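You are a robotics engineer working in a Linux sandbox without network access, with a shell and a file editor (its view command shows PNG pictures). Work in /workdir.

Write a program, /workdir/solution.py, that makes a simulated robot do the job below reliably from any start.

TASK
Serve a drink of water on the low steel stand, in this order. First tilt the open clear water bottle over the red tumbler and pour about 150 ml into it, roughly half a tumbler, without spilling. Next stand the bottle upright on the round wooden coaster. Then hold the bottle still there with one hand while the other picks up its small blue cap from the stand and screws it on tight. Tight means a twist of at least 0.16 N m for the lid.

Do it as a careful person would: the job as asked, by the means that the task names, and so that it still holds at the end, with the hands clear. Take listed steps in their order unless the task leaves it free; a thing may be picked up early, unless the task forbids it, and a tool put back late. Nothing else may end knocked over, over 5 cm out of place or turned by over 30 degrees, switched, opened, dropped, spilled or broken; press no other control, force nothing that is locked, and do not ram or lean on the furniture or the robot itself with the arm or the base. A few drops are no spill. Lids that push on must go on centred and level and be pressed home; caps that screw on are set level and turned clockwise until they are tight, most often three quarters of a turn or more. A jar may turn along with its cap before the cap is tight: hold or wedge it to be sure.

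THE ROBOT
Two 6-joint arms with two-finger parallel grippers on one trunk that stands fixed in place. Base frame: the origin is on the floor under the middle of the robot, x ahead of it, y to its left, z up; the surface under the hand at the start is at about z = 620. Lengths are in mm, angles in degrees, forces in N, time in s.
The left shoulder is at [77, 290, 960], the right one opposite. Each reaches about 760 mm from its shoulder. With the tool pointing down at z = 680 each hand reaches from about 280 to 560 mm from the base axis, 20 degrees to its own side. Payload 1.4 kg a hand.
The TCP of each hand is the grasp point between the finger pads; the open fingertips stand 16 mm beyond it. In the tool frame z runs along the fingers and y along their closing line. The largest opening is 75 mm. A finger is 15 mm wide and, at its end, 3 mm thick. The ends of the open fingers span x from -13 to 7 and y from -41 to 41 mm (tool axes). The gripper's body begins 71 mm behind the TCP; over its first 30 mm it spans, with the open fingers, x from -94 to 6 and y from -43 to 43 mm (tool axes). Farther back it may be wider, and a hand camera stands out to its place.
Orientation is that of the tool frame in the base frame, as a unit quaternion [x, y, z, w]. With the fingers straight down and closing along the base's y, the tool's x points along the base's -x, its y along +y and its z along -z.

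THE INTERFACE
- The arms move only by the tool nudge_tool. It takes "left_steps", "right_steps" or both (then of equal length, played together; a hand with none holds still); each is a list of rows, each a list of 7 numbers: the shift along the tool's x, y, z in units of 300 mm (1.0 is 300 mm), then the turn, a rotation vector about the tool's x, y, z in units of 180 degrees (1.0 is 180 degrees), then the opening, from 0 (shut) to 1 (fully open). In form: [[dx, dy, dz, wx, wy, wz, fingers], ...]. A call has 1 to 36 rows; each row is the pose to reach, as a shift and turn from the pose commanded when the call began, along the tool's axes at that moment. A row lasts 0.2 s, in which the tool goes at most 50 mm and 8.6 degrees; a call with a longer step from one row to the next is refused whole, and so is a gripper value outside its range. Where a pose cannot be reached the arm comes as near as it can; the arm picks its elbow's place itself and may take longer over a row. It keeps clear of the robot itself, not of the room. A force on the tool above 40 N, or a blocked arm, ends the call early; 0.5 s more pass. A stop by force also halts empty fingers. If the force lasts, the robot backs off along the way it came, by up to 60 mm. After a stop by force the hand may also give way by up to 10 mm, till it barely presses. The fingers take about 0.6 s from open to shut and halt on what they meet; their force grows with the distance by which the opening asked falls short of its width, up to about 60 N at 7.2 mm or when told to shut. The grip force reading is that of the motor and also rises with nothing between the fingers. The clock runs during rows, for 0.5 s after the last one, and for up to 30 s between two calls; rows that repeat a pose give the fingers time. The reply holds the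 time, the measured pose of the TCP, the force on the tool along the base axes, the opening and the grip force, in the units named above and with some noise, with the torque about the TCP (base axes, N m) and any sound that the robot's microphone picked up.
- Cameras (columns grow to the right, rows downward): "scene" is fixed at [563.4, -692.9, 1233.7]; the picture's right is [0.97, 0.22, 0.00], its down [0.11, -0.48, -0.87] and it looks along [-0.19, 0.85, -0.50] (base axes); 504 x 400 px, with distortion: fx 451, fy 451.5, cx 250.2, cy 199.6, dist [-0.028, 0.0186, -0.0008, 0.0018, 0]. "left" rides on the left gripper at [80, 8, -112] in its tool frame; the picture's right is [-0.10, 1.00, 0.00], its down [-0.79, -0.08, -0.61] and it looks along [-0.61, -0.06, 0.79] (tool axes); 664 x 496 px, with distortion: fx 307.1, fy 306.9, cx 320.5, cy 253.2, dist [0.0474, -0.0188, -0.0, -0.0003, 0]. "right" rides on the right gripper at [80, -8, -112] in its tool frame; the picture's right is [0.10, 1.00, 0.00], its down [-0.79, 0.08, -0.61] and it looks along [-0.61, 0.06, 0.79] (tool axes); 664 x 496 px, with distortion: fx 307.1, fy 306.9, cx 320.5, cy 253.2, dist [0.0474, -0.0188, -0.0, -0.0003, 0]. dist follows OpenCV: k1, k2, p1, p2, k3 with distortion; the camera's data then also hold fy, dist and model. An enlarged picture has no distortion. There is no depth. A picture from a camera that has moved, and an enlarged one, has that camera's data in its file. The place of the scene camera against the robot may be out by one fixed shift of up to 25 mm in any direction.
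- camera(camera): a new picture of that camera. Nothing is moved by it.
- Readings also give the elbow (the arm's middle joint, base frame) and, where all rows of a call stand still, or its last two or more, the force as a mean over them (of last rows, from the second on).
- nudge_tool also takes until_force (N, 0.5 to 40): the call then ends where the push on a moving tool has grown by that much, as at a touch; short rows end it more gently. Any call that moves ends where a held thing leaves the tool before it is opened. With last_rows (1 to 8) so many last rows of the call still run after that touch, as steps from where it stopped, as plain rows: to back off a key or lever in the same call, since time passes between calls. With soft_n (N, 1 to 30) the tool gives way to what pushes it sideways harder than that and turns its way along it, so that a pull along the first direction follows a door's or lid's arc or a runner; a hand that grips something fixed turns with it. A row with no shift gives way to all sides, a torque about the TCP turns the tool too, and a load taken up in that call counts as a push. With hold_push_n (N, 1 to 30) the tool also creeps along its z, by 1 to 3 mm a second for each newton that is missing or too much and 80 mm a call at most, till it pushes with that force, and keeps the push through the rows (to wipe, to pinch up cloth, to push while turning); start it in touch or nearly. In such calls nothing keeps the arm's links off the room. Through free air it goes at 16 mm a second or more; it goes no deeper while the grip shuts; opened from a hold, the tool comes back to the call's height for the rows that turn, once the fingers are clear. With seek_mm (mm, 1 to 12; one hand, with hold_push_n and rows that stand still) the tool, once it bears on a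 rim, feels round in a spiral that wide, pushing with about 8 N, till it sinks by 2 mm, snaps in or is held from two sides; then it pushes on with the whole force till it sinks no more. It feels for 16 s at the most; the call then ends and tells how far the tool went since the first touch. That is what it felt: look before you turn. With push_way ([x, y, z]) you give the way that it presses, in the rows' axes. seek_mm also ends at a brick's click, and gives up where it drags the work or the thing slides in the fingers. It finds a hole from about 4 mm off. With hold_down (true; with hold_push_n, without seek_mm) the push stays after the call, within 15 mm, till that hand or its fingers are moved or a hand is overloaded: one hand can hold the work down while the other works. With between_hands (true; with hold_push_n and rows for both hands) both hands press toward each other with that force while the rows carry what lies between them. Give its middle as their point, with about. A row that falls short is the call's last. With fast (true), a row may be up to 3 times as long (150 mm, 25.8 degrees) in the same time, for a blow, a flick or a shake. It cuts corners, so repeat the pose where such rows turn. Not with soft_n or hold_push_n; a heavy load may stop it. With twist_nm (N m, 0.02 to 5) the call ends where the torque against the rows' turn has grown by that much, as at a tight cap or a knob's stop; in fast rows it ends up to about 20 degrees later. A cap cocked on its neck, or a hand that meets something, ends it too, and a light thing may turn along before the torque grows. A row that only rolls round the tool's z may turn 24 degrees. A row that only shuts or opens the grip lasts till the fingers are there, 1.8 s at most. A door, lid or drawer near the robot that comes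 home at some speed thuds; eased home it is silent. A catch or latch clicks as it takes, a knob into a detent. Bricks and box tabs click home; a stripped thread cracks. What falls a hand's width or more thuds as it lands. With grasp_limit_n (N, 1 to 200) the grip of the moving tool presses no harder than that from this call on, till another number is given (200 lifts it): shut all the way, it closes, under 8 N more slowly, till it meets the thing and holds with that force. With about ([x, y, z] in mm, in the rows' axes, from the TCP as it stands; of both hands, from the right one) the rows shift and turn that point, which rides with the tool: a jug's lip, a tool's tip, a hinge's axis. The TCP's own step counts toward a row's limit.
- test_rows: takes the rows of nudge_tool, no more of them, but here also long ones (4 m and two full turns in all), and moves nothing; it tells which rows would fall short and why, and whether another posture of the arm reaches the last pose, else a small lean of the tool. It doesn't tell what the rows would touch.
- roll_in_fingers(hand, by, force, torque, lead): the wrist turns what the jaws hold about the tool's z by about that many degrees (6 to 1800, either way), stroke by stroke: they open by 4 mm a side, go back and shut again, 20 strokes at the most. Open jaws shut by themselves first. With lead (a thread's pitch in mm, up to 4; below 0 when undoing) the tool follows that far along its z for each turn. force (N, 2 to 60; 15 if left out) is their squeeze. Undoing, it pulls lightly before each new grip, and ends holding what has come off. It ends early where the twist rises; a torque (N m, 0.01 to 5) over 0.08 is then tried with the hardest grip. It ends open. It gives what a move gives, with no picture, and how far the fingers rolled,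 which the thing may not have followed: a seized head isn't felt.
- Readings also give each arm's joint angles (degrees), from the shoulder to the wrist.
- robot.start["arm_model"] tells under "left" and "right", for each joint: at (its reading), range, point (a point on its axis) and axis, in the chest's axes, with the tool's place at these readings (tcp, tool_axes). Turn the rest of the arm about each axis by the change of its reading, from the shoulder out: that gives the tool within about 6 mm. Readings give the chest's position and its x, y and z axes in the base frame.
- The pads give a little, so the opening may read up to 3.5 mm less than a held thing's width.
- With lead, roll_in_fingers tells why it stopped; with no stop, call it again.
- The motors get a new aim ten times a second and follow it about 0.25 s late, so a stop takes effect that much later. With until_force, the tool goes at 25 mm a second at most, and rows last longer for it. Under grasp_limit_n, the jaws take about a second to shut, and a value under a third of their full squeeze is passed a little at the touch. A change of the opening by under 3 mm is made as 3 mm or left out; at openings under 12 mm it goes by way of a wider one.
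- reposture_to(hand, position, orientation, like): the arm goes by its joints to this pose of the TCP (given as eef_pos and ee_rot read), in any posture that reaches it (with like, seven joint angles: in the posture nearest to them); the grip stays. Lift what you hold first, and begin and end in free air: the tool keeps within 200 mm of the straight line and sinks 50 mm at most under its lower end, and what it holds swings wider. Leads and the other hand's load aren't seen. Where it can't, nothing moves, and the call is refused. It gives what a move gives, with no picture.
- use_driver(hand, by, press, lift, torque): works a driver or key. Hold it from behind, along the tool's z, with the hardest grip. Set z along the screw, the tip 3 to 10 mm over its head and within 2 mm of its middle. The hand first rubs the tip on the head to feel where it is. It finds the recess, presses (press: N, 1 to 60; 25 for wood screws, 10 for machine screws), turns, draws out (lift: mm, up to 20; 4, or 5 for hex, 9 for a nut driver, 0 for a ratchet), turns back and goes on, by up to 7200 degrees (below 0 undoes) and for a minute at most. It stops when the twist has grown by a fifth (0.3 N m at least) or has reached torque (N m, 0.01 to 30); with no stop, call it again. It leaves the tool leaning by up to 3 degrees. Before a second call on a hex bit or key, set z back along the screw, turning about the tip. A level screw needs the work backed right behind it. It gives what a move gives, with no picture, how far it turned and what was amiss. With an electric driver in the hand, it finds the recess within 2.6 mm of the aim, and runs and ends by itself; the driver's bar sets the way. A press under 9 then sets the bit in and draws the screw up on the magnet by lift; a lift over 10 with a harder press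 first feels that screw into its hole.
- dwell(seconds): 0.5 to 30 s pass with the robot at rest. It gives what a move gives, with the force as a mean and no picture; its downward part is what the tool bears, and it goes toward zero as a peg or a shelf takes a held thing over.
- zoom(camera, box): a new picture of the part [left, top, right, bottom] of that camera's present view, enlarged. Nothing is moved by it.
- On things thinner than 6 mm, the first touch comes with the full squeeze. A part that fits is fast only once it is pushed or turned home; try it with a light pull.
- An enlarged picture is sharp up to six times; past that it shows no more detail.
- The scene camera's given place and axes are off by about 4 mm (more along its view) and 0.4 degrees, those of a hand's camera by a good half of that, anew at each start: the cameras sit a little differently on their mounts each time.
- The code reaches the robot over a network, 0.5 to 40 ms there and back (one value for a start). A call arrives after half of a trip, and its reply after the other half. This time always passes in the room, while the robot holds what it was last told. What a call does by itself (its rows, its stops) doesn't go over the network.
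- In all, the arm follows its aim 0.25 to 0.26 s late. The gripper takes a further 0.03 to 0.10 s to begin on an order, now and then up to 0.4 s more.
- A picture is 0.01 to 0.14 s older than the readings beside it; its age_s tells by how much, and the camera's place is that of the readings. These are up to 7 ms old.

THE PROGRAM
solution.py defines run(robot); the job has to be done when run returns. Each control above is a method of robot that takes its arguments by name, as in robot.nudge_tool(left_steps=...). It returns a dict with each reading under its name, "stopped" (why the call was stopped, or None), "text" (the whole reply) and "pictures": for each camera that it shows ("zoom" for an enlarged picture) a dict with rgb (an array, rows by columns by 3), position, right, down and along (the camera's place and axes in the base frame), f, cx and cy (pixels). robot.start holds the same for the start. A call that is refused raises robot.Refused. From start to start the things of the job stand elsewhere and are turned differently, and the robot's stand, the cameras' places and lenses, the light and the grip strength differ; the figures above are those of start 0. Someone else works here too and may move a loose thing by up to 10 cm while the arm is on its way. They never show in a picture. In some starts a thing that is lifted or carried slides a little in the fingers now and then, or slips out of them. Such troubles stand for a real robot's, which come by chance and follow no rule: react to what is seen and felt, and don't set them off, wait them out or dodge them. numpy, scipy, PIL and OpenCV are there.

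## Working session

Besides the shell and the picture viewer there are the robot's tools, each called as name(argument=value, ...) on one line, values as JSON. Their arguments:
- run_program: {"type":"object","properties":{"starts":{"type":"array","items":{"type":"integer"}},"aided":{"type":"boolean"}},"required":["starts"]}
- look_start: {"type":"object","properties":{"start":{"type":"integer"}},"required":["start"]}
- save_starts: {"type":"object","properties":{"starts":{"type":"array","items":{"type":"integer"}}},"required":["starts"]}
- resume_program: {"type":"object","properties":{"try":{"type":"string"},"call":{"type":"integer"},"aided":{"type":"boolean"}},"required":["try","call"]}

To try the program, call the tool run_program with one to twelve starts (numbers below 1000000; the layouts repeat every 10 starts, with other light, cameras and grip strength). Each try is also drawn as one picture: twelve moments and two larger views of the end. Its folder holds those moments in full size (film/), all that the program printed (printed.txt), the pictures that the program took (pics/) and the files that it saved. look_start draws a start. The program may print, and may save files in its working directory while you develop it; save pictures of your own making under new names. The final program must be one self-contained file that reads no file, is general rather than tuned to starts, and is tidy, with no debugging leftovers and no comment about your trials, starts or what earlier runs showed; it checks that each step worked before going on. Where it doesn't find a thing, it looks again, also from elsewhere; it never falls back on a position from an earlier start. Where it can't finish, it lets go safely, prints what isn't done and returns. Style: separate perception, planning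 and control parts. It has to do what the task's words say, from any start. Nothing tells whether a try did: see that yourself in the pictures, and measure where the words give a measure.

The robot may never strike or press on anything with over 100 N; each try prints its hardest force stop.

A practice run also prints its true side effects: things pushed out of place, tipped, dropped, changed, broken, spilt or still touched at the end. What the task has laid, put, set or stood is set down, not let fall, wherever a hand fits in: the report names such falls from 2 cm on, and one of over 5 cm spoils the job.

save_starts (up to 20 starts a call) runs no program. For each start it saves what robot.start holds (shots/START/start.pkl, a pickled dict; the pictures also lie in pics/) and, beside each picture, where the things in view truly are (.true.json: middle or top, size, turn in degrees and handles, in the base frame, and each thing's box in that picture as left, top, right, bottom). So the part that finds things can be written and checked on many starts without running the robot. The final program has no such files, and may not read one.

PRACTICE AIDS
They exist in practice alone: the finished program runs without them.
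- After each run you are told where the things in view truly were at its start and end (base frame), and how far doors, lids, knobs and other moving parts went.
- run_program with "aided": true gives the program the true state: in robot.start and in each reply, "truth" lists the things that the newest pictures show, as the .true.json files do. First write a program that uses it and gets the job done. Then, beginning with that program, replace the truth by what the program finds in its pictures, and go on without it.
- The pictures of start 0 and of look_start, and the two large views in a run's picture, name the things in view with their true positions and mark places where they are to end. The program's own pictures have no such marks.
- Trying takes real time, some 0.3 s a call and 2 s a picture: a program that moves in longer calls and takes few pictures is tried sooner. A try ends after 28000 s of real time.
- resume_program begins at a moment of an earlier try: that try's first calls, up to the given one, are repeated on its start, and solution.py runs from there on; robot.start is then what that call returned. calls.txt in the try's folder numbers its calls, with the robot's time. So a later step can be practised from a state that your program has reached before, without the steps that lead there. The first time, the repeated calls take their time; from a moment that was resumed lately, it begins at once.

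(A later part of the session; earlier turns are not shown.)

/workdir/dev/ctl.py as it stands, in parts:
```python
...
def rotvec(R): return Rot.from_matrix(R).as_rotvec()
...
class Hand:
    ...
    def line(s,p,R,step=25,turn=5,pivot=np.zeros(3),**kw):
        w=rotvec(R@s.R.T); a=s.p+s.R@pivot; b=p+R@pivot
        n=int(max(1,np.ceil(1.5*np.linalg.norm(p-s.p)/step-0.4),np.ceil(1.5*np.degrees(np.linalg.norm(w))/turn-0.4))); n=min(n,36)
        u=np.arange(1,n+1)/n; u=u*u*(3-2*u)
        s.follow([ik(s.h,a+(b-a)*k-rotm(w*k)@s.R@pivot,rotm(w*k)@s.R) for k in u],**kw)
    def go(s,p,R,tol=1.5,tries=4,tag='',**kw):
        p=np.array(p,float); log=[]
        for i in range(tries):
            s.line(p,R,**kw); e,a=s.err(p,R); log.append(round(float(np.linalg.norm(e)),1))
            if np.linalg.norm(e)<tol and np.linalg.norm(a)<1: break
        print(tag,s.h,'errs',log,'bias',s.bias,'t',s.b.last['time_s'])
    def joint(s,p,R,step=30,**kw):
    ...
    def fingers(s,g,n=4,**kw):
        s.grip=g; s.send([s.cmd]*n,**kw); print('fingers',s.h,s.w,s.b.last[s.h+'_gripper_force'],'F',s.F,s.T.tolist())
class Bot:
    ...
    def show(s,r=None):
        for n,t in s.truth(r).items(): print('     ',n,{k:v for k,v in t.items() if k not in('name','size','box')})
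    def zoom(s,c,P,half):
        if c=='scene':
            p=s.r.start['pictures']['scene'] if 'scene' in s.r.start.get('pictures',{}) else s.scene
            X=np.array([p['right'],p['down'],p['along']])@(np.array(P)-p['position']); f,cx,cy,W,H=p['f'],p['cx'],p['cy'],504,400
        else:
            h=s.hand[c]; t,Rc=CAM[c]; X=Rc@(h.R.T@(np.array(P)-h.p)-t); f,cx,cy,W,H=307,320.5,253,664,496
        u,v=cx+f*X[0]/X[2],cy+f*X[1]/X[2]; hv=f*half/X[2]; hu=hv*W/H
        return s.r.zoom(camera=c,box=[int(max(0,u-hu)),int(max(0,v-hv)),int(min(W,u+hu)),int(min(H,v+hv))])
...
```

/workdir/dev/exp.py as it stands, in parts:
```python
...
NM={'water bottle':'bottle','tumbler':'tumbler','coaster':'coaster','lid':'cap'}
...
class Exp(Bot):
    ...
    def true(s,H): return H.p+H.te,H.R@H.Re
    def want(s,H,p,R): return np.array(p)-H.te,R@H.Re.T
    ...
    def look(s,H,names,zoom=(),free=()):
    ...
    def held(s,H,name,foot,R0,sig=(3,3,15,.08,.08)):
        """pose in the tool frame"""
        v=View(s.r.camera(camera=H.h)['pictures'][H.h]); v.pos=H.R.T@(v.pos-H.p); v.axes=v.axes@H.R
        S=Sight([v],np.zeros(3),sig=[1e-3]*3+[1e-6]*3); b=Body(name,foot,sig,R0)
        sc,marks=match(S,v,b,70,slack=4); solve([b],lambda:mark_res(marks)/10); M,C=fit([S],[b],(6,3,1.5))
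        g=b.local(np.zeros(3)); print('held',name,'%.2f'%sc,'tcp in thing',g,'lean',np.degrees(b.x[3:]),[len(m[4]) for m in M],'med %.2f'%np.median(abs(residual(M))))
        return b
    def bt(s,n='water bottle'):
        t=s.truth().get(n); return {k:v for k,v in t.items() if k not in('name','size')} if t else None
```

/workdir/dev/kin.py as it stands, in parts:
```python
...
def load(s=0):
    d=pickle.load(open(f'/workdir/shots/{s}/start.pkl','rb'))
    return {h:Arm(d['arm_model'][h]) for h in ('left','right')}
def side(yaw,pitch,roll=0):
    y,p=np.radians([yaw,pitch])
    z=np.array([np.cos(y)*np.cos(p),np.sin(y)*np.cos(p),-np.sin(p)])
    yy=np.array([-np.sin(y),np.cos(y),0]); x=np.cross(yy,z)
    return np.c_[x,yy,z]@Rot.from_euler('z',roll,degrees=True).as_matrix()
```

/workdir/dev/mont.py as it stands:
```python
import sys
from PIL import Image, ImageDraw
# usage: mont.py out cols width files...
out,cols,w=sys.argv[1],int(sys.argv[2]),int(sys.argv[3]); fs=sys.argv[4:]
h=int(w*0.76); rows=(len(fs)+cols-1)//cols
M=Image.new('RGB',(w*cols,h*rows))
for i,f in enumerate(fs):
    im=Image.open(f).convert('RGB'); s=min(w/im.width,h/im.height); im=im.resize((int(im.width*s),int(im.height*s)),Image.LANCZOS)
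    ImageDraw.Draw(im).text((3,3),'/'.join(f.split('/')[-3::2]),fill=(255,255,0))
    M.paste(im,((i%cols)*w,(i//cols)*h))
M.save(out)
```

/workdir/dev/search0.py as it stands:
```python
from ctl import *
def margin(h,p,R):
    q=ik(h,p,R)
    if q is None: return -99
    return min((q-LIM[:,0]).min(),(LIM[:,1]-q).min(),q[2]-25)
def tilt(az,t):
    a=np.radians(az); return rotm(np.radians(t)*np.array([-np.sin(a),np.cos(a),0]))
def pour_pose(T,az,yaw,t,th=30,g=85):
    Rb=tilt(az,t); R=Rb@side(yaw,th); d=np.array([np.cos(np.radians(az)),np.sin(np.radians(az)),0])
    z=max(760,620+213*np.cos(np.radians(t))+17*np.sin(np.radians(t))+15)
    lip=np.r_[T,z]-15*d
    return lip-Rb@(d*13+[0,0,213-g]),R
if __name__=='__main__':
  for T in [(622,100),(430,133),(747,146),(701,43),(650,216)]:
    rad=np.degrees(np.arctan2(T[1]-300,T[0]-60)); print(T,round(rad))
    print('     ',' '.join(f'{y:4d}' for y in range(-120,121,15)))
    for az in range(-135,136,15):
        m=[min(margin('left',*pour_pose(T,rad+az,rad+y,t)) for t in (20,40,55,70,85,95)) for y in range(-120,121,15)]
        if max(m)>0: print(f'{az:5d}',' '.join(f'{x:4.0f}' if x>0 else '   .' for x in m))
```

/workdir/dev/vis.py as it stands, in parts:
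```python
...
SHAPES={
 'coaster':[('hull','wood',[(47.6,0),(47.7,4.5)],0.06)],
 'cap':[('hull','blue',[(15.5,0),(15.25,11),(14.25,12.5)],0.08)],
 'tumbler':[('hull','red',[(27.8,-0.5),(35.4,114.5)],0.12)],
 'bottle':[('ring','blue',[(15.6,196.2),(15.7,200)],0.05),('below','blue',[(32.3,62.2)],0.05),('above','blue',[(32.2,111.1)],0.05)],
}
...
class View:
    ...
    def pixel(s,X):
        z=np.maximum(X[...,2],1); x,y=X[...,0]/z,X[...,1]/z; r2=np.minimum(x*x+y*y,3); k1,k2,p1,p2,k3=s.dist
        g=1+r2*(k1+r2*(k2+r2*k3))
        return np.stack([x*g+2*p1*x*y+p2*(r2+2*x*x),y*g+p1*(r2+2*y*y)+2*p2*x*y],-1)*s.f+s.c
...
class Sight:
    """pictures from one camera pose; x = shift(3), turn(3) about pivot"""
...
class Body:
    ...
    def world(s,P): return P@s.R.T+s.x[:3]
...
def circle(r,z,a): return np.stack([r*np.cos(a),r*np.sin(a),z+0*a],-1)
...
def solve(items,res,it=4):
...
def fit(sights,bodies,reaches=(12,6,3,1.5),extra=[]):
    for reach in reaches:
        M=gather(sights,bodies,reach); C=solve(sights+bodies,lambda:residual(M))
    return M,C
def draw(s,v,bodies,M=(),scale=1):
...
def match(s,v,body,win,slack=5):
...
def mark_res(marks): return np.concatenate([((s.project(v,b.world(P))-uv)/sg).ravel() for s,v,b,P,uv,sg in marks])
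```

View /tmp/m.png

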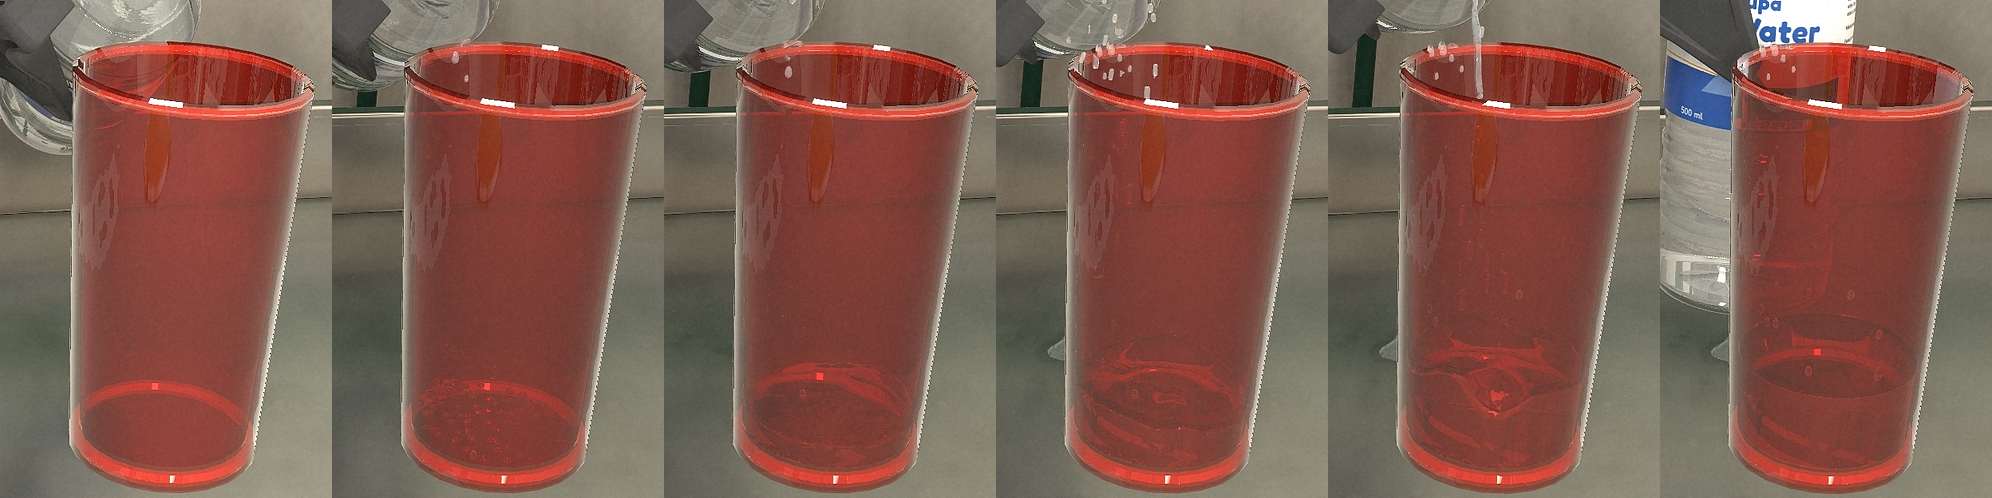

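View /tmp/m2.png

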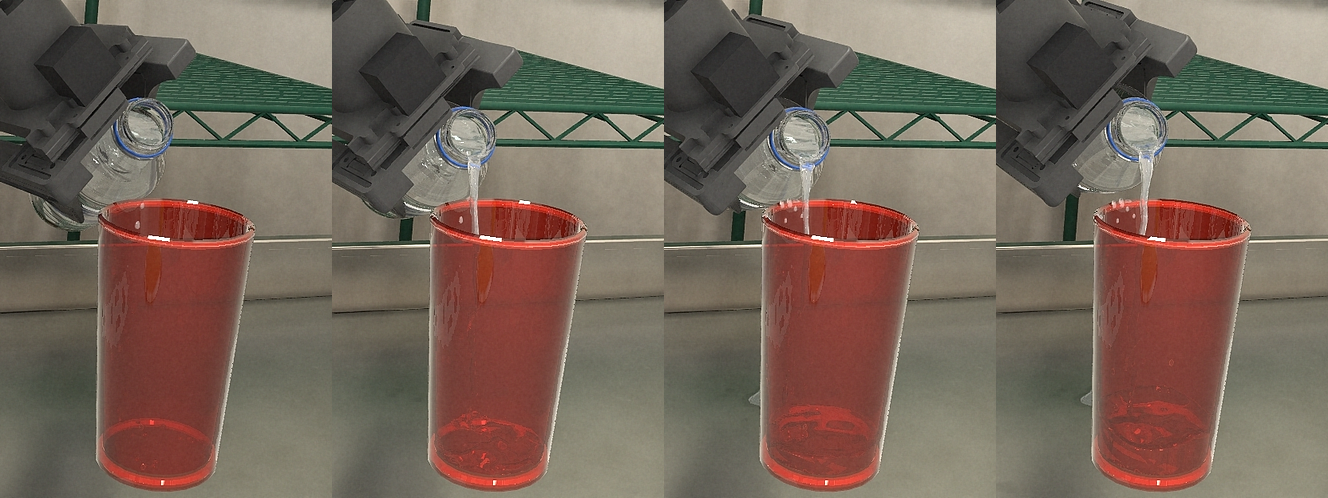

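```bash
cd /workdir; ls runs; ls shots/0 shots/0/pics; cat > dev/top.py <<'E'
import sys; sys.path.insert(0,'/workdir/dev')
import pickle,glob,json,numpy as np,cv2
from vis import View
from PIL import Image
def top(v,z,s=0.5,ext=(150,950,-450,550)):
    xs=np.arange(ext[1],ext[0],-1/s); ys=np.arange(ext[3],ext[2],-1/s); X,Y=np.meshgrid(xs,ys,indexing='ij')
    C=(np.stack([X,Y,0*X+z],-1)-v.pos)@v.axes.T; uv=v.pixel(C).astype(np.float32); uv[C[...,2]<10]=-9
    im=cv2.remap(v.rgb,uv[...,0],uv[...,1],cv2.INTER_LINEAR)
    for x in range(200,950,100): cv2.line(im,(0,int((ext[1]-x)*s)),(8,int((ext[1]-x)*s)),(255,255,0)); cv2.putText(im,str(x),(8,int((ext[1]-x)*s)+4),0,.3,(255,255,0))
    for y in range(-400,550,100): cv2.putText(im,str(y),(int((ext[3]-y)*s)-10,10),0,.3,(255,255,0))
    for x in range(200,950,100):
        for y in range(-400,550,100): cv2.circle(im,(int((ext[3]-y)*s),int((ext[1]-x)*s)),1,(255,255,0),-1)
    return im
if __name__=='__main__':
    ims=[]
    for k in range(10):
        d=pickle.load(open(f'/workdir/shots/{k}/start.pkl','rb')); im=top(View(d['pictures']['scene']),662)
        for f in glob.glob(f'/workdir/shots/{k}/pics/*.true.json'):
            T=json.load(open(f)); T=T if isinstance(T,list) else T['things']
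            for t in T:
                x,y=t['centre'][:2]; cv2.circle(im,(int((550-y)*.5),int((950-x)*.5)),int({'lid':16,'coaster':48}.get(t['name'],33)*.5),(0,255,255),1)
        cv2.putText(im,str(k),(470,390),0,.8,(255,255,255),2); ims.append(im)
    ims+=[ims[0]*0]*2
    Image.fromarray(np.vstack([np.hstack(ims[i:i+4]) for i in (0,4,8)])).save('/tmp/m.png')
E
python3 dev/top.py
```

```text
002_start0
003_start0
004_start0
005_start0
006_start0
007_start0
008_start0
009_start1
009_start10
009_start2
009_start3
009_start5
009_start7
009_start8
009_start9
010_start10
011_start10
011_start3
012_start10
shots/0:
pics
start.pkl

shots/0/pics:
000_left.json
000_left.png
000_left.true.json
000_right.json
000_right.png
000_right.true.json
000_scene.json
000_scene.png
000_scene.true.json
```

View /tmp/m.png

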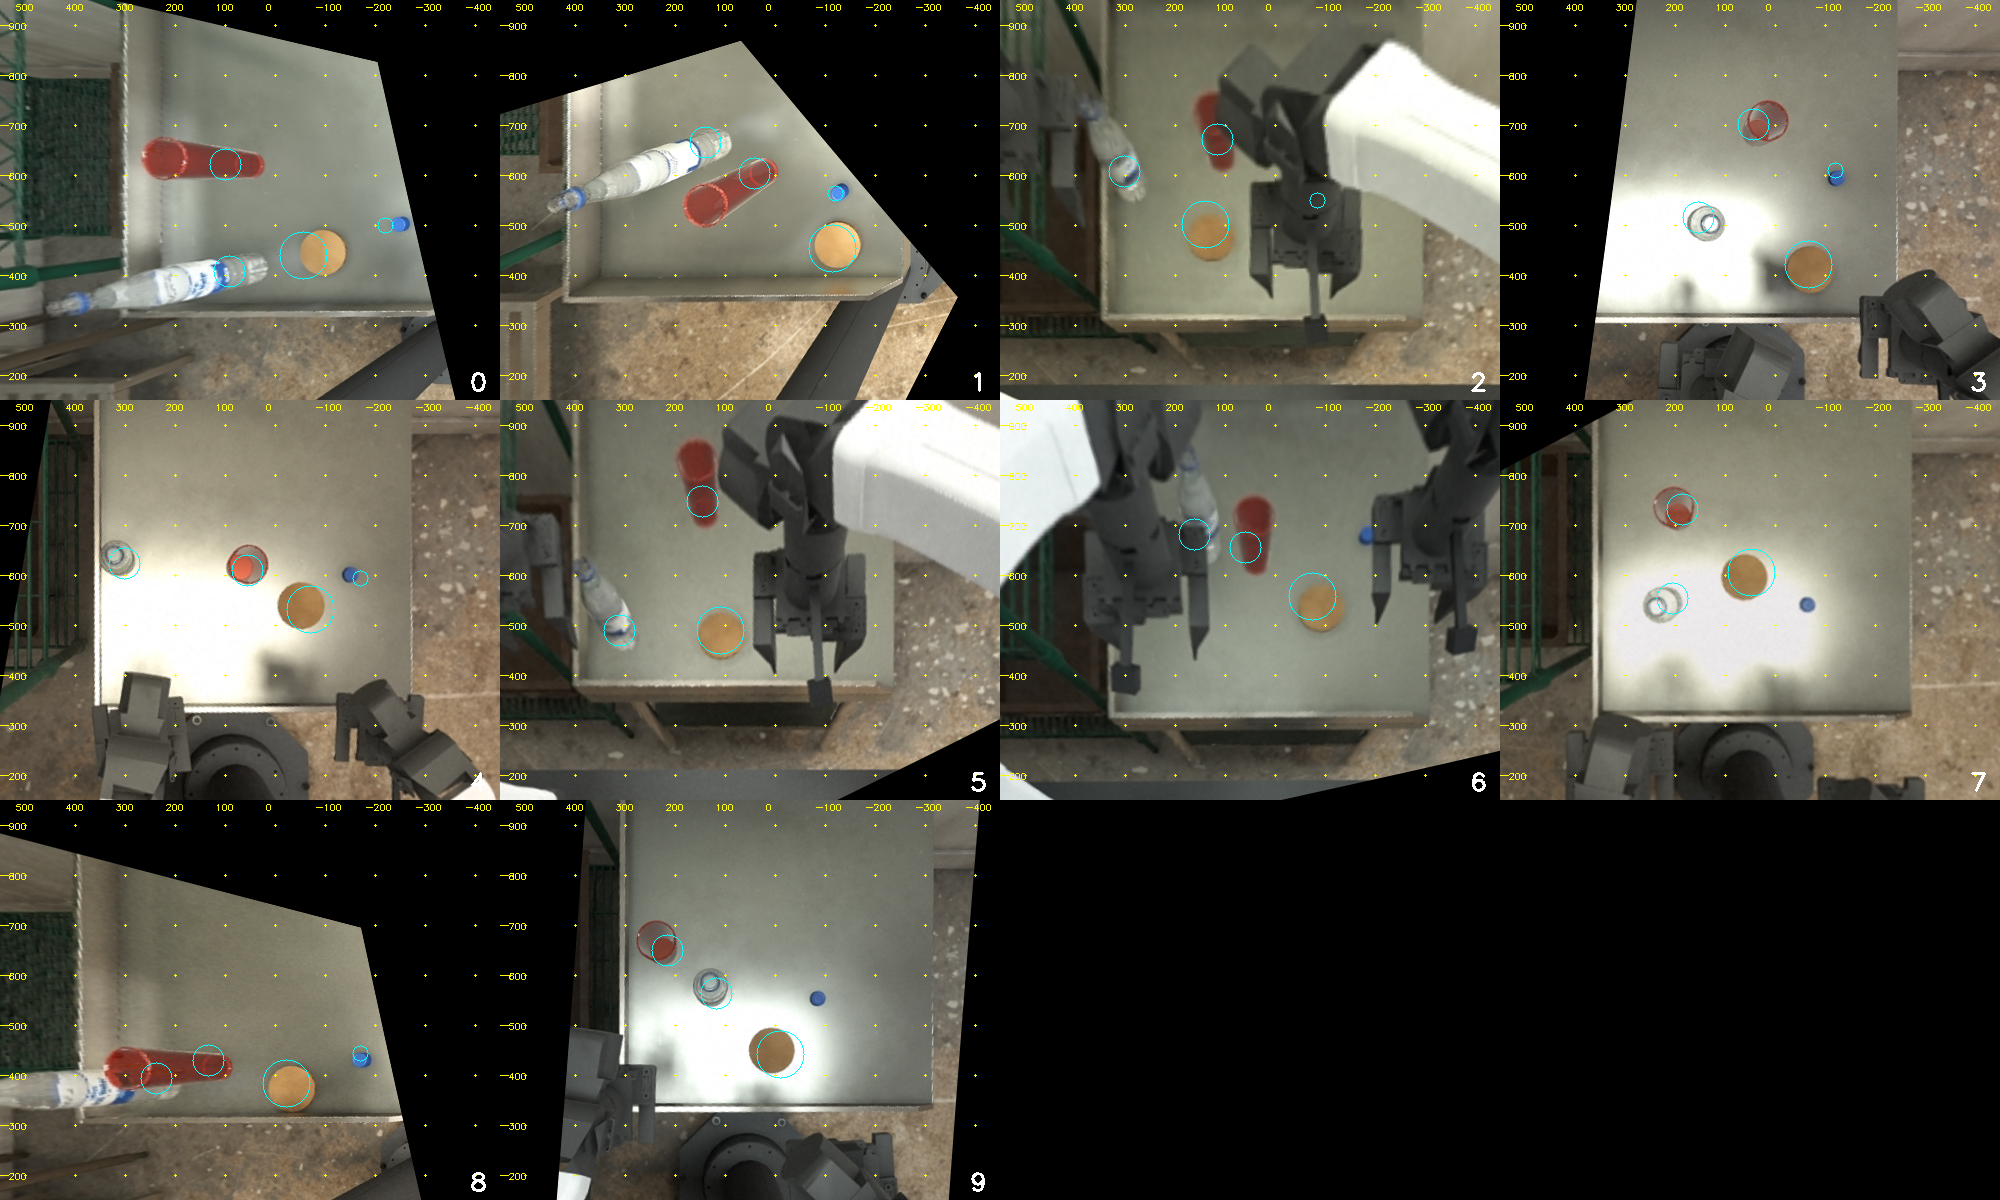

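```bash
cd /workdir; cat > solution.py <<'E'
import sys; sys.path.insert(0,'/workdir/dev')
from exp import *
def run(robot):
    b=Exp(robot); L,Rt=b.L,b.Rt; B=b.pos['bottle']; C=b.pos['coaster']; K=b.pos['cap']; N=list(NM.values())
    yaw=np.degrees(np.arctan2(B[1]-300,B[0]-60))-30; th=25
    R=side(yaw,th); G=B+[0,0,95]-side(yaw,0)[:,2]*3
    L.joint(G-R[:,2]*85+[0,0,60],side(yaw,38),tries=1); b.look(L,N,N)
    L.go(*b.want(L,G-R[:,2]*60,side(yaw,32))); b.look(L,N,['bottle'])
    L.go(*b.want(L,G-R[:,2]*25,R)); b.look(L,N)
    L.go(*b.want(L,G,R),tries=2)
    p,Rr=b.true(L); foot,R0=Rr.T@(B-p),Rr.T@side(yaw,90)@ry(np.pi)
    L.fingers(0,n=6,grasp_limit_n=60); hb=b.held(L,'bottle',foot,R0)
    p0,R1=L.p.copy(),L.R.copy(); L.com=hb.world(np.array([0,0,88.]))
    for k in (2.5,5):
        L.load=k; L.line(p0+[0,0,1],R1,learn=False)
    L.go(p0+[0,0,20],R1,step=8,tries=1); print(b.bt())
    L.go(p0+[0,0,50],R1,step=15,tries=1); print(b.bt()); hb=b.held(L,'bottle',foot,R0)
    def pose(ft,spin):
        Rh=side(spin,90)@ry(np.pi)@hb.R.T; return b.want(L,ft-Rh@hb.x[:3],Rh)
    L.go(*pose(C+[0,0,50],-65),step=20,tries=1); print(b.bt()); b.look(L,['coaster','cap'])
    L.go(*pose(C+[0,0,15],-65),step=10); print(b.bt())
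    L.go(*pose(C+[0,0,3],-65),step=4,tries=1); print(b.bt())
    p0,R1=L.p.copy(),L.R.copy()
    for k in (2.5,0):
        L.load=k; L.line(p0,R1,learn=False); print(b.bt(),L.F,L.cmd-L.q)
    b.pos['bottle']=np.r_[b.bt()['centre'][:2],624.5]
    yaw=np.degrees(np.arctan2(K[1]+300,K[0]-60)); th=50; R=side(yaw,th); f=side(yaw,0)[:,2]
    Rt.joint(K+[0,0,110]-f*60,side(yaw,70),tries=1); b.look(Rt,N,['cap'])
    Rt.fingers(0.7)
    Rt.go(*b.want(Rt,K+[0,0,45]-f*6,R)); b.look(Rt,N,['cap'])
    Rt.go(*b.want(Rt,K+[0,0,27]-f*6,R)); 
    for z in (23,20,17,14,11,8):
        Rt.line(*b.want(Rt,K+[0,0,z]-f*6,R),learn=False); print(z,b.true(Rt)[0]-K,Rt.F,Rt.cmd-Rt.q)
    b.look(Rt,N,['cap']); robot.camera(camera='left'); b.zoom('scene',K,60)
    Rt.fingers(0,n=6,grasp_limit_n=20); b.show(); robot.camera(camera='right'); b.zoom('right',Rt.p,40)
    Rt.go(*b.want(Rt,K+[0,0,60]-f*6,R),tries=1); b.show(); robot.camera(camera='right'); b.zoom('right',Rt.p,40);b.zoom('scene',Rt.p,60)
    Rt.go(*b.want(Rt,K+[0,0,250]-f*6,R),tries=1)
    Bp=b.pos['bottle']; yaw=50; R=side(yaw,th); f=side(yaw,0)[:,2]
    Rt.go(*b.want(Rt,Bp+[0,0,245]-f*6,R)); b.show(); robot.camera(camera='right'); b.zoom('right',Rt.p,45);b.zoom('scene',Rt.p,90); robot.camera(camera='left')
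    pickle.dump({h:{k:v for k,v in H.__dict__.items() if k!='b'} for h,H in b.hand.items()},open('/workdir/dev/state.pkl','wb'))
E
```

```text
(no output)
```

run_program(starts=[10], aided=true)

```text
start 10: the program ran to its end; ended at 50 s after 64 calls; force stops 0; side effects: water bottle is still touched; water bottle/cap is still touched; picture: runs/013_start10/film.png
truly, at the start (base frame, mm): water bottle middle [407.0, 92.0, 726.0], turned -17.0 degrees; tumbler middle [622.0, 100.0, 678.0], turned -149.0 degrees; coaster middle [440.0, -56.0, 622.0], turned -19.0 degrees; lid middle [500.0, -220.0, 626.0], turned 0.0 degrees
truly, at the end (base frame, mm): water bottle middle [446.0, -53.0, 732.0], turned -20.0 degrees; tumbler middle [622.0, 100.0, 678.0], turned -149.0 degrees; coaster middle [440.0, -56.0, 622.0], turned -19.0 degrees; lid middle [442.0, -51.0, 858.0], turned 40.0 degrees
20.0, 'tilt': 2, 'foot_top_z': [624.0, 840.0]} [-2.2  1.8 -0.4] [ 0.4 -0.4 -0.4 -0.1  0.2  0.1]
 right errs [1.7] bias [-0.  -0.1  0.2 -0.3  0.  -0.1] t 30.0
look right [ 48.2  58.6  74.2 100. ] te [ 5.  -1.6 -1.3] re [-1.8 -0.6 -2.1] med 0.51
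fingers right 53.0 0.2 F [ 2.5  1.3 -1.2] [-0.05, 0.02, -0.03]
 right errs [1.3] bias [-0.1 -0.1  0.2 -0.3 -0.1 -0. ] t 33.6
look right [ 8.4 86.6 21.9 82.1] te [ 1.3 -2.5  2.8] re [-0.4 -0.6 -0.4] med 0.16
 right errs [2.9, 0.8] bias [ 0.  -0.2  0.1 -0.3  0.1 -0. ] t 35.3
23 [-3.9  0.  25.9] [-2.  -1.3  2.6] [ 0.2  0.9 -0.3 -0.2  0.4  0. ]
20 [-5.2 -1.3 21. ] [-3.8 -0.3  3.3] [-0.   0.6 -0.3 -0.1  0.2 -0.1]
17 [-7.1 -2.  16.9] [-2.8 -0.5  2.9] [ 0.1  0.6 -0.5  0.1  0.1  0.2]
14 [-6.1 -0.5 16.1] [-1.  -0.9  3.5] [ 0.2  0.9 -0.4 -0.6  0.4  0.2]
11 [-5.8 -1.8 15.8] [-5.9 -0.2  8.6] [ 0.   1.5 -0.7 -0.8  0.2  0. ]
8 [-6.1 -0.4 15.6] [-7.9 -1.3 10.9] [ 0.1  2.1 -1.1 -1.  -0.3 -0.3]
look right [ 5.2 89.2 21.4 75.1] te [ 1.6 -2.8  3.3] re [-0.6 -0.6 -0.5] med 0.33
fingers right 30.9 17.4 F [-6.7 -1.4 10.8] [0.0, -0.03, 0.04]
      water bottle {'centre': [445.0, -52.0, 732.0], 'yaw': -20.0, 'tilt': 2, 'foot_top_z': [624.0, 840.0]}
      tumbler {'centre': [622.0, 100.0, 678.0], 'yaw': -149.0, 'tilt': 0, 'foot_top_z': [620.0, 735.0]}
      coaster {'centre': [440.0, -56.0, 622.0], 'yaw': -19.0, 'tilt': 0, 'foot_top_z': [620.0, 625.0]}
      lid {'centre': [500.0, -219.0, 627.0], 'yaw': 0.0, 'tilt': 0, 'foot_top_z': [620.0, 633.0]}
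 right errs [3.3] bias [ 0.1 -0.   0.1 -0.2  0.1  0.1] t 44.2
      water bottle {'centre': [446.0, -52.0, 732.0], 'yaw': -20.0, 'tilt': 2, 'foot_top_z': [624.0, 840.0]}
      tumbler {'centre': [622.0, 100.0, 678.0], 'yaw': -149.0, 'tilt': 0, 'foot_top_z': [620.0, 735.0]}
      coaster {'centre': [440.0, -56.0, 622.0], 'yaw': -19.0, 'tilt': 0, 'foot_top_z': [620.0, 625.0]}
      lid {'centre': [499.0, -218.0, 672.0], 'yaw': 0.0, 'tilt': 0, 'foot_top_z': [665.0, 678.0]}
 right errs [3.6] bias [ 0.1 -0.1 -0.3  0.2  0.1  0. ] t 47.0
 right errs [1.1] bias [ 0.  -0.1 -0.  -0.1  0.  -0. ] t 49.9
      water bottle {'centre': [446.0, -53.0, 732.0], 'yaw': -20.0, 'tilt': 2, 'foot_top_z': [624.0, 840.0]}
      tumbler {'centre': [622.0, 100.0, 678.0], 'yaw': -149.0, 'tilt': 0, 'foot_top_z': [620.0, 735.0]}
      coaster {'centre': [440.0, -56.0, 622.0], 'yaw': -19.0, 'tilt': 0, 'foot_top_z': [620.0, 625.0]}
      lid {'centre': [442.0, -51.0, 858.0], 'yaw': 40.0, 'tilt': 1, 'foot_top_z': [852.0, 865.0]}
```

```bash
cd /workdir; head -24 runs/013_start10/printed.txt | cut -c1-220; P=runs/013_start10/pics; ls $P/*.png | tail -14; python3 dev/mont.py /tmp/m.png 4 500 $(ls $P/*.png | tail -12)
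```

```text
 left errs [1.6] bias [-0.  -0.   0.  -0.4 -0.2  0. ] t 5.3
look left [75.4 72.4 37.2 28.7] te [-2.5  4.8 -0.9] re [ 1.4 -0.5 -0.7] med 0.26
 left errs [1.1] bias [ 0.   0.2 -0.  -0.6 -0.   0.3] t 7.5
look left [67.2 86.2 44.9 32.6] te [-1.4  7.1 -2. ] re [ 1.2 -0.3 -0.8] med 0.42
 left errs [1.6, 0.7] bias [ 0.   0.2  0.1 -0.5 -0.1  0.2] t 9.6
look left [50.3 93.9 42.  48.1] te [-2.7  7.4 -3.6] re [ 1.2  0.1 -0.7] med 0.21
 left errs [1.7, 0.7] bias [-0.1  0.1  0.1 -0.2 -0.2  0.1] t 11.6
fingers left 58.8 59.7 F [-1.2 -0.3  1. ] [0.1, -0.03, 0.13]
held bottle 0.50 tcp in thing [-3.  -0.4 94.1] lean [0.1 0.4] [19, 16] med 0.19
 left errs [0.5] bias [-0.1 -0.2  0.   0.4 -0.2  0.1] t 16.3
{'centre': [407.0, 93.0, 745.0], 'yaw': -17.0, 'tilt': 0, 'foot_top_z': [638.0, 851.0]}
 left errs [0.8] bias [-0.1 -0.4 -0.   1.1 -0.1  0.1] t 17.5
{'centre': [407.0, 93.0, 775.0], 'yaw': -17.0, 'tilt': 0, 'foot_top_z': [668.0, 882.0]}
held bottle 0.51 tcp in thing [-3.1 -0.3 94.4] lean [-0.   0.4] [20, 18] med 0.19
 left errs [2.7] bias [-0.1 -0.1 -0.1  0.8 -0.2 -0.1] t 20.3
{'centre': [442.0, -50.0, 775.0], 'yaw': -21.0, 'tilt': 1, 'foot_top_z': [668.0, 881.0]}
look left [ 0.  53.3] te [-4.1  6.8 -4.5] re [ 2.4  0.8 -1.5] med 0.36
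 left errs [3.2, 0.5] bias [ 0.   0.  -0.1 -0.1 -0.  -0. ] t 22.8
{'centre': [443.0, -50.0, 737.0], 'yaw': -20.0, 'tilt': 1, 'foot_top_z': [630.0, 845.0]}
 left errs [7.6] bias [ 0.   0.4 -0.1  0.3 -0.  -0. ] t 24.3
{'centre': [445.0, -52.0, 732.0], 'yaw': -20.0, 'tilt': 2, 'foot_top_z': [624.0, 840.0]}
{'centre': [445.0, -52.0, 732.0], 'yaw': -20.0, 'tilt': 2, 'foot_top_z': [624.0, 840.0]} [-1.   2.  -0.4] [ 0.2 -0.5 -0.9 -2.8 -0.5 -0.1]
{'centre': [445.0, -52.0, 732.0], 'yaw': -20.0, 'tilt': 2, 'foot_top_z': [624.0, 840.0]} [-2.2  1.8 -0.4] [ 0.4 -0.4 -0.4 -0.1  0.2  0.1]
 right errs [1.7] bias [-0.  -0.1  0.2 -0.3  0.  -0.1] t 30.0
runs/013_start10/pics/044_zoom.png
runs/013_start10/pics/055_right.png
runs/013_start10/pics/056_zoom.png
runs/013_start10/pics/057_left.png
runs/013_start10/pics/058_zoom.png
runs/013_start10/pics/060_right.png
runs/013_start10/pics/061_zoom.png
runs/013_start10/pics/063_right.png
runs/013_start10/pics/064_zoom.png
runs/013_start10/pics/065_zoom.png
runs/013_start10/pics/069_right.png
runs/013_start10/pics/070_zoom.png
runs/013_start10/pics/071_zoom.png
runs/013_start10/pics/072_left.png
```

View /tmp/m.png

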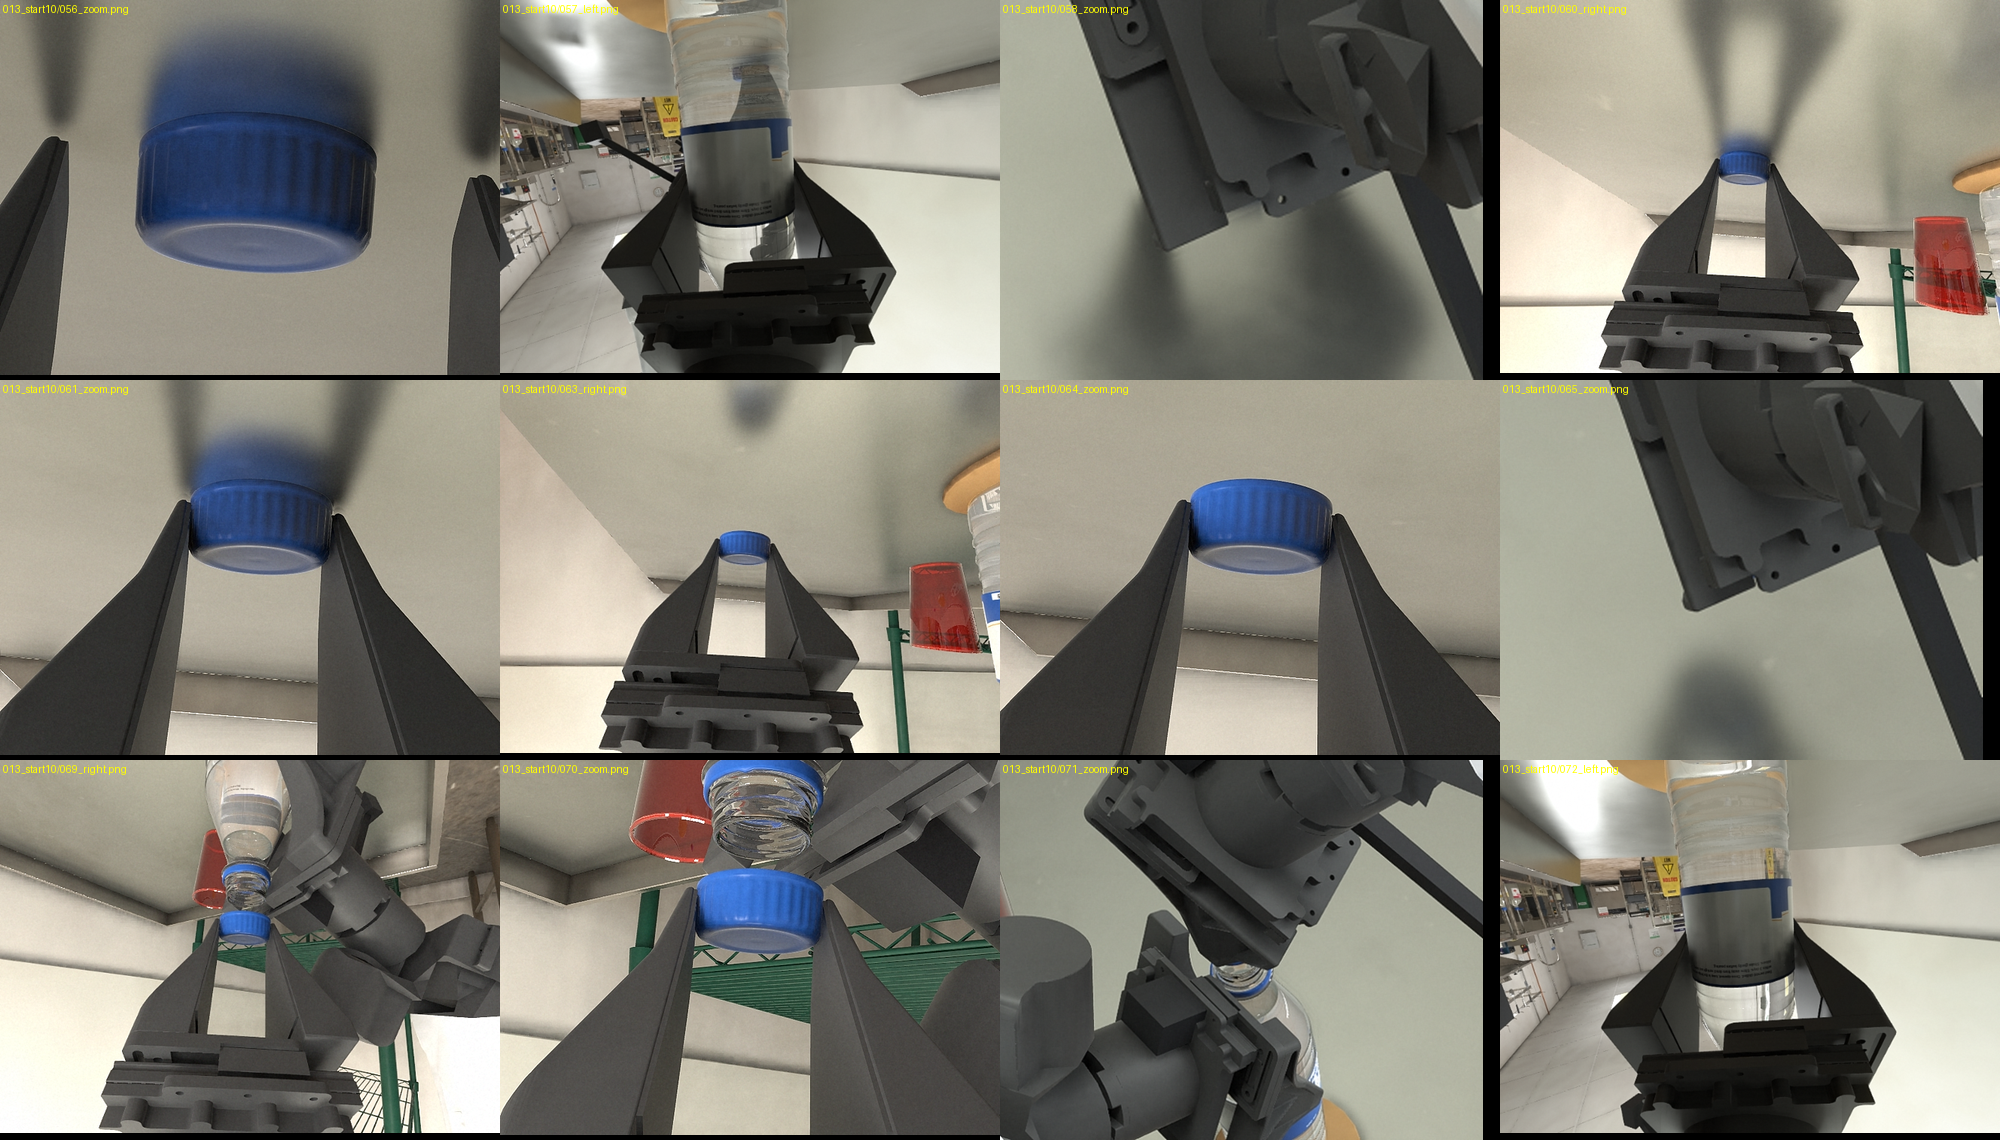

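```bash
cd /workdir; tail -5 runs/013_start10/calls.txt | cut -c1-150; cat > solution.py <<'E'
import sys; sys.path.insert(0,'/workdir/dev')
from exp import *
SHAPES['neck']=[SHAPES['bottle'][0]]
def run(robot):
    b=Exp(robot); L,Rt=b.L,b.Rt
    for h,d in pickle.load(open('/workdir/dev/state.pkl','rb')).items(): b.hand[h].__dict__.update(d)
    th=50; Bp=np.array([446,-53,624.5])
    def rel():
        v=View(b.zoom('right',Rt.p+[0,0,-20],42)['pictures']['zoom'])
        S=Sight([v],Rt.p,np.r_[Rt.te,rotvec(Rt.R@Rt.Re@Rt.R.T)],sig=[1e-3]*3+[1e-6]*3); p,R=b.true(Rt)
        cap=Body('cap',p+R[:,2]*9.5-[0,0,8],sig=(5,5,5,.05,.05)); nk=Body('neck',Bp,sig=(8,8,8,.01,.01))
        for o in (cap,nk):
            sc,marks=match(S,v,o,90); solve([o],lambda:mark_res(marks)/10); M,C=fit([S],[o],(3,1.5,.7))
        top=nk.world(np.array([0,0,213.])); print('cap',cap.x[:3],np.degrees(cap.x[3:]),'top',top,'d',cap.x[:3]-top,b.bt('lid'),b.bt())
        cv2.imwrite(f'rel{int(b.last["time_s"])}.png',draw(S,v,[cap,nk])[::-1,::-1,::-1])
        return cap.x[:3]-top,Rt.R.T@(cap.x[:3]-Rt.te-Rt.p)
    R=Rt.R.copy()
    for h in (8,4,3):
        d,piv=rel(); Rt.go(Rt.p-d+[0,0,h],R,tol=.7)
    d,piv=rel(); p0=Rt.p-d
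    for h in (0,-3,-6,-9,-12):
        Rt.line(p0+[0,0,h],R,learn=False); print(h,Rt.p-p0,Rt.F,Rt.cmd-Rt.q,b.bt('lid'))
    rel()
    def yawed(a,z):
        Rn=rz(np.radians(a))@R; return p0+R@piv-Rn@piv+[0,0,z],Rn
    for a in (-10,-20,-30,-40,-50):
        Rt.line(*yawed(a,-12),pivot=piv,learn=False); print(a,Rt.p+Rt.R@piv-p0-R@piv,Rt.T.tolist(),Rt.cmd-Rt.q,b.bt('lid'))
    rel(); print(b.last['text'])
E
```

```text
60 49.9 s nudge_tool
61 49.9 s camera
62 50.0 s zoom
63 50.0 s zoom
64 50.0 s camera
```

resume_program(try="013_start10", call=64, aided=true)

```text
start 10: the program crashed; ended at 69 s after 28 calls; force stops 0; side effects: water bottle is still touched; water bottle/cap is still touched; picture: runs/014_start10/film.png
truly, at the start (base frame, mm): water bottle middle [407.0, 92.0, 726.0], turned -17.0 degrees; tumbler middle [622.0, 100.0, 678.0], turned -149.0 degrees; coaster middle [440.0, -56.0, 622.0], turned -19.0 degrees; lid middle [500.0, -220.0, 626.0], turned 0.0 degrees
truly, at the end (base frame, mm): water bottle middle [446.0, -53.0, 732.0], turned -19.0 degrees; tumbler middle [622.0, 100.0, 678.0], turned -149.0 degrees; coaster middle [440.0, -56.0, 622.0], turned -19.0 degrees; lid middle [459.0, -51.0, 846.0], turned -11.0 degrees
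.5 -51.8 841.1] [ 0.2 -0.3] top [445.1 -54.7 840.8] d [4.4 2.9 0.3] {'centre': [450.0, -46.0, 845.0], 'yaw': 40.0, 'tilt': 1, 'foot_top_z': [838.0, 852.0]} {'centre': [446.0, -53.0, 732.0], 'yaw': -19.0, 'tilt': 2, 'foot_top_z': [625.0, 840.0]}
-10 [ 8.8  6.3 -0.3] [-0.11, 0.07, 0.07] [0.2 1.1 1.2 0.7 0.5 0.4] {'centre': [456.0, -46.0, 845.0], 'yaw': 30.0, 'tilt': 2, 'foot_top_z': [839.0, 852.0]}
-20 [10.7  6.  -0.1] [-0.09, 0.1, 0.06] [0.3 1.  1.2 1.5 0.3 0.5] {'centre': [458.0, -47.0, 846.0], 'yaw': 20.0, 'tilt': 2, 'foot_top_z': [839.0, 853.0]}
-30 [10.8  5.5  0.1] [0.02, 0.0, 0.05] [0.3 1.3 0.1 2.4 0.2 0.6] {'centre': [458.0, -48.0, 846.0], 'yaw': 10.0, 'tilt': 2, 'foot_top_z': [838.0, 853.0]}
-40 [11.2  4.4  0.7] [0.01, -0.03, 0.05] [ 0.3  1.4 -0.1  2.4 -0.5  0.7] {'centre': [458.0, -50.0, 846.0], 'yaw': 0.0, 'tilt': 2, 'foot_top_z': [838.0, 853.0]}
-50 [12.1  3.7  0.9] [-0.01, -0.04, 0.09] [ 0.4  1.4  0.3  1.9 -0.6  0.6] {'centre': [459.0, -51.0, 846.0], 'yaw': -10.0, 'tilt': 2, 'foot_top_z': [838.0, 853.0]}
Traceback (most recent call last):
  File "solution.py", line 28, in run
    rel(); print(b.last['text'])
    ~~~^^
  File "solution.py", line 13, in rel
    sc,marks=match(S,v,o,90); solve([o],lambda:mark_res(marks)/10); M,C=fit([S],[o],(3,1.5,.7))
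                                                                        ~~~^^^^^^^^^^^^^^^^^^^^
  File "/workdir/dev/vis.py", line 102, in fit
    M=gather(sights,bodies,reach); C=solve(sights+bodies,lambda:residual(M))
                                     ~~~~~^^^^^^^^^^^^^^^^^^^^^^^^^^^^^^^^^^
  File "/workdir/dev/vis.py", line 76, in solve
    r=f(); cols=[]
  File "/workdir/dev/vis.py", line 75, in f
    def f(): return res()
                    ~~~^^
  File "/workdir/dev/vis.py", line 102, in <lambda>
    M=gather(sights,bodies,reach); C=solve(sights+bodies,lambda:residual(M))
                                                                ~~~~~~~~^^^
  File "/workdir/dev/vis.py", line 99, in residual
    def residual(M): return np.concatenate([((s.project(v,b.world(P))-hit)*N).sum(1)/sg for s,v,b,j,P,hit,N,sg in M])
                            ~~~~~~~~~~~~~~^^^^^^^^^^^^^^^^^^^^^^^^^^^^^^^^^^^^^^^^^^^^^^^^^^^^^^^^^^^^^^^^^^^^^^^^^^^
ValueError: need at least one array to concatenate
```

```bash
cd /workdir; head -14 runs/014_start10/printed.txt | cut -c1-300; ls runs/014_start10; python3 dev/mont.py /tmp/m.png 3 600 runs/014_start10/rel*.png $(ls runs/014_start10/pics/*.png | tail -1)
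```

```text
cap [440.5 -54.4 855.3] [-0.9  0.7] top [442.8 -52.7 841.9] d [-2.3 -1.7 13.4] {'centre': [442.0, -51.0, 858.0], 'yaw': 40.0, 'tilt': 1, 'foot_top_z': [852.0, 865.0]} {'centre': [446.0, -53.0, 732.0], 'yaw': -20.0, 'tilt': 2, 'foot_top_z': [624.0, 840.0]}
 right errs [3.2, 0.9, 1.5, 1.0] bias [ 0.1 -0.1 -0.  -0.1 -0.2  0. ] t 53.1
cap [443.8 -52.8 850. ] [-0.8  0.7] top [443.7 -54.2 841.8] d [0.2 1.3 8.2] {'centre': [445.0, -48.0, 853.0], 'yaw': 40.0, 'tilt': 1, 'foot_top_z': [847.0, 860.0]} {'centre': [446.0, -53.0, 732.0], 'yaw': -20.0, 'tilt': 2, 'foot_top_z': [624.0, 840.0]}
 right errs [1.5, 1.3, 0.9, 0.7] bias [ 0.   0.1 -0.  -0.  -0.1  0.1] t 56.1
cap [444.1 -53.2 845.7] [-0.5  0.7] top [444.1 -53.9 841.6] d [0.  0.7 4. ] {'centre': [445.0, -49.0, 849.0], 'yaw': 40.0, 'tilt': 1, 'foot_top_z': [842.0, 856.0]} {'centre': [446.0, -53.0, 732.0], 'yaw': -20.0, 'tilt': 2, 'foot_top_z': [624.0, 840.0]}
 right errs [1.0, 1.1, 1.3, 0.8] bias [-0. -0. -0. -0.  0.  0.] t 59.3
cap [444.6 -53.7 844.7] [-0.3  0.9] top [444.8 -54.1 841.6] d [-0.2  0.4  3.1] {'centre': [445.0, -49.0, 848.0], 'yaw': 40.0, 'tilt': 1, 'foot_top_z': [841.0, 855.0]} {'centre': [446.0, -53.0, 732.0], 'yaw': -20.0, 'tilt': 2, 'foot_top_z': [624.0, 840.0]}
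0 [-0.4 -0.7 -0.3] [-5.7 -1.5  2.3] [-0.1  0.8 -0.2  0.2  0.1 -0.1] {'centre': [445.0, -50.0, 845.0], 'yaw': 40.0, 'tilt': 1, 'foot_top_z': [838.0, 852.0]}
-3 [-0.5  0.3 -0.1] [-2.7 -1.2  1.8] [-0.1  1.1 -0.5 -0.3 -0.2 -0. ] {'centre': [445.0, -49.0, 845.0], 'yaw': 40.0, 'tilt': 1, 'foot_top_z': [839.0, 852.0]}
-6 [ 2.1  1.  -0.3] [0.7 0.7 3.4] [-0.2  1.3 -0.   0.1 -0.2 -0.2] {'centre': [448.0, -48.0, 845.0], 'yaw': 40.0, 'tilt': 1, 'foot_top_z': [839.0, 852.0]}
-9 [ 3.3  2.4 -0.5] [-1.4 -0.5  3.3] [-0.1  1.5  0.3  0.3 -0.2 -0.2] {'centre': [449.0, -47.0, 845.0], 'yaw': 40.0, 'tilt': 1, 'foot_top_z': [838.0, 852.0]}
-12 [ 4.2  2.3 -0.8] [-1.4 -0.2  5.7] [-0.2  1.8  0.5  0.2 -0.1 -0.1] {'centre': [450.0, -46.0, 845.0], 'yaw': 40.0, 'tilt': 1, 'foot_top_z': [838.0, 852.0]}
cap [449.5 -51.8 841.1] [ 0.2 -0.3] top [445.1 -54.7 840.8] d [4.4 2.9 0.3] {'centre': [450.0, -46.0, 845.0], 'yaw': 40.0, 'tilt': 1, 'foot_top_z': [838.0, 852.0]} {'centre': [446.0, -53.0, 732.0], 'yaw': -19.0, 'tilt': 2, 'foot_top_z': [625.0, 840.0]}
-10 [ 8.8  6.3 -0.3] [-0.11, 0.07, 0.07] [0.2 1.1 1.2 0.7 0.5 0.4] {'centre': [456.0, -46.0, 845.0], 'yaw': 30.0, 'tilt': 2, 'foot_top_z': [839.0, 852.0]}
calls.txt
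film
film.png
pics
printed.txt
rel50.png
rel53.png
rel56.png
rel59.png
rel63.png
solution.py
```

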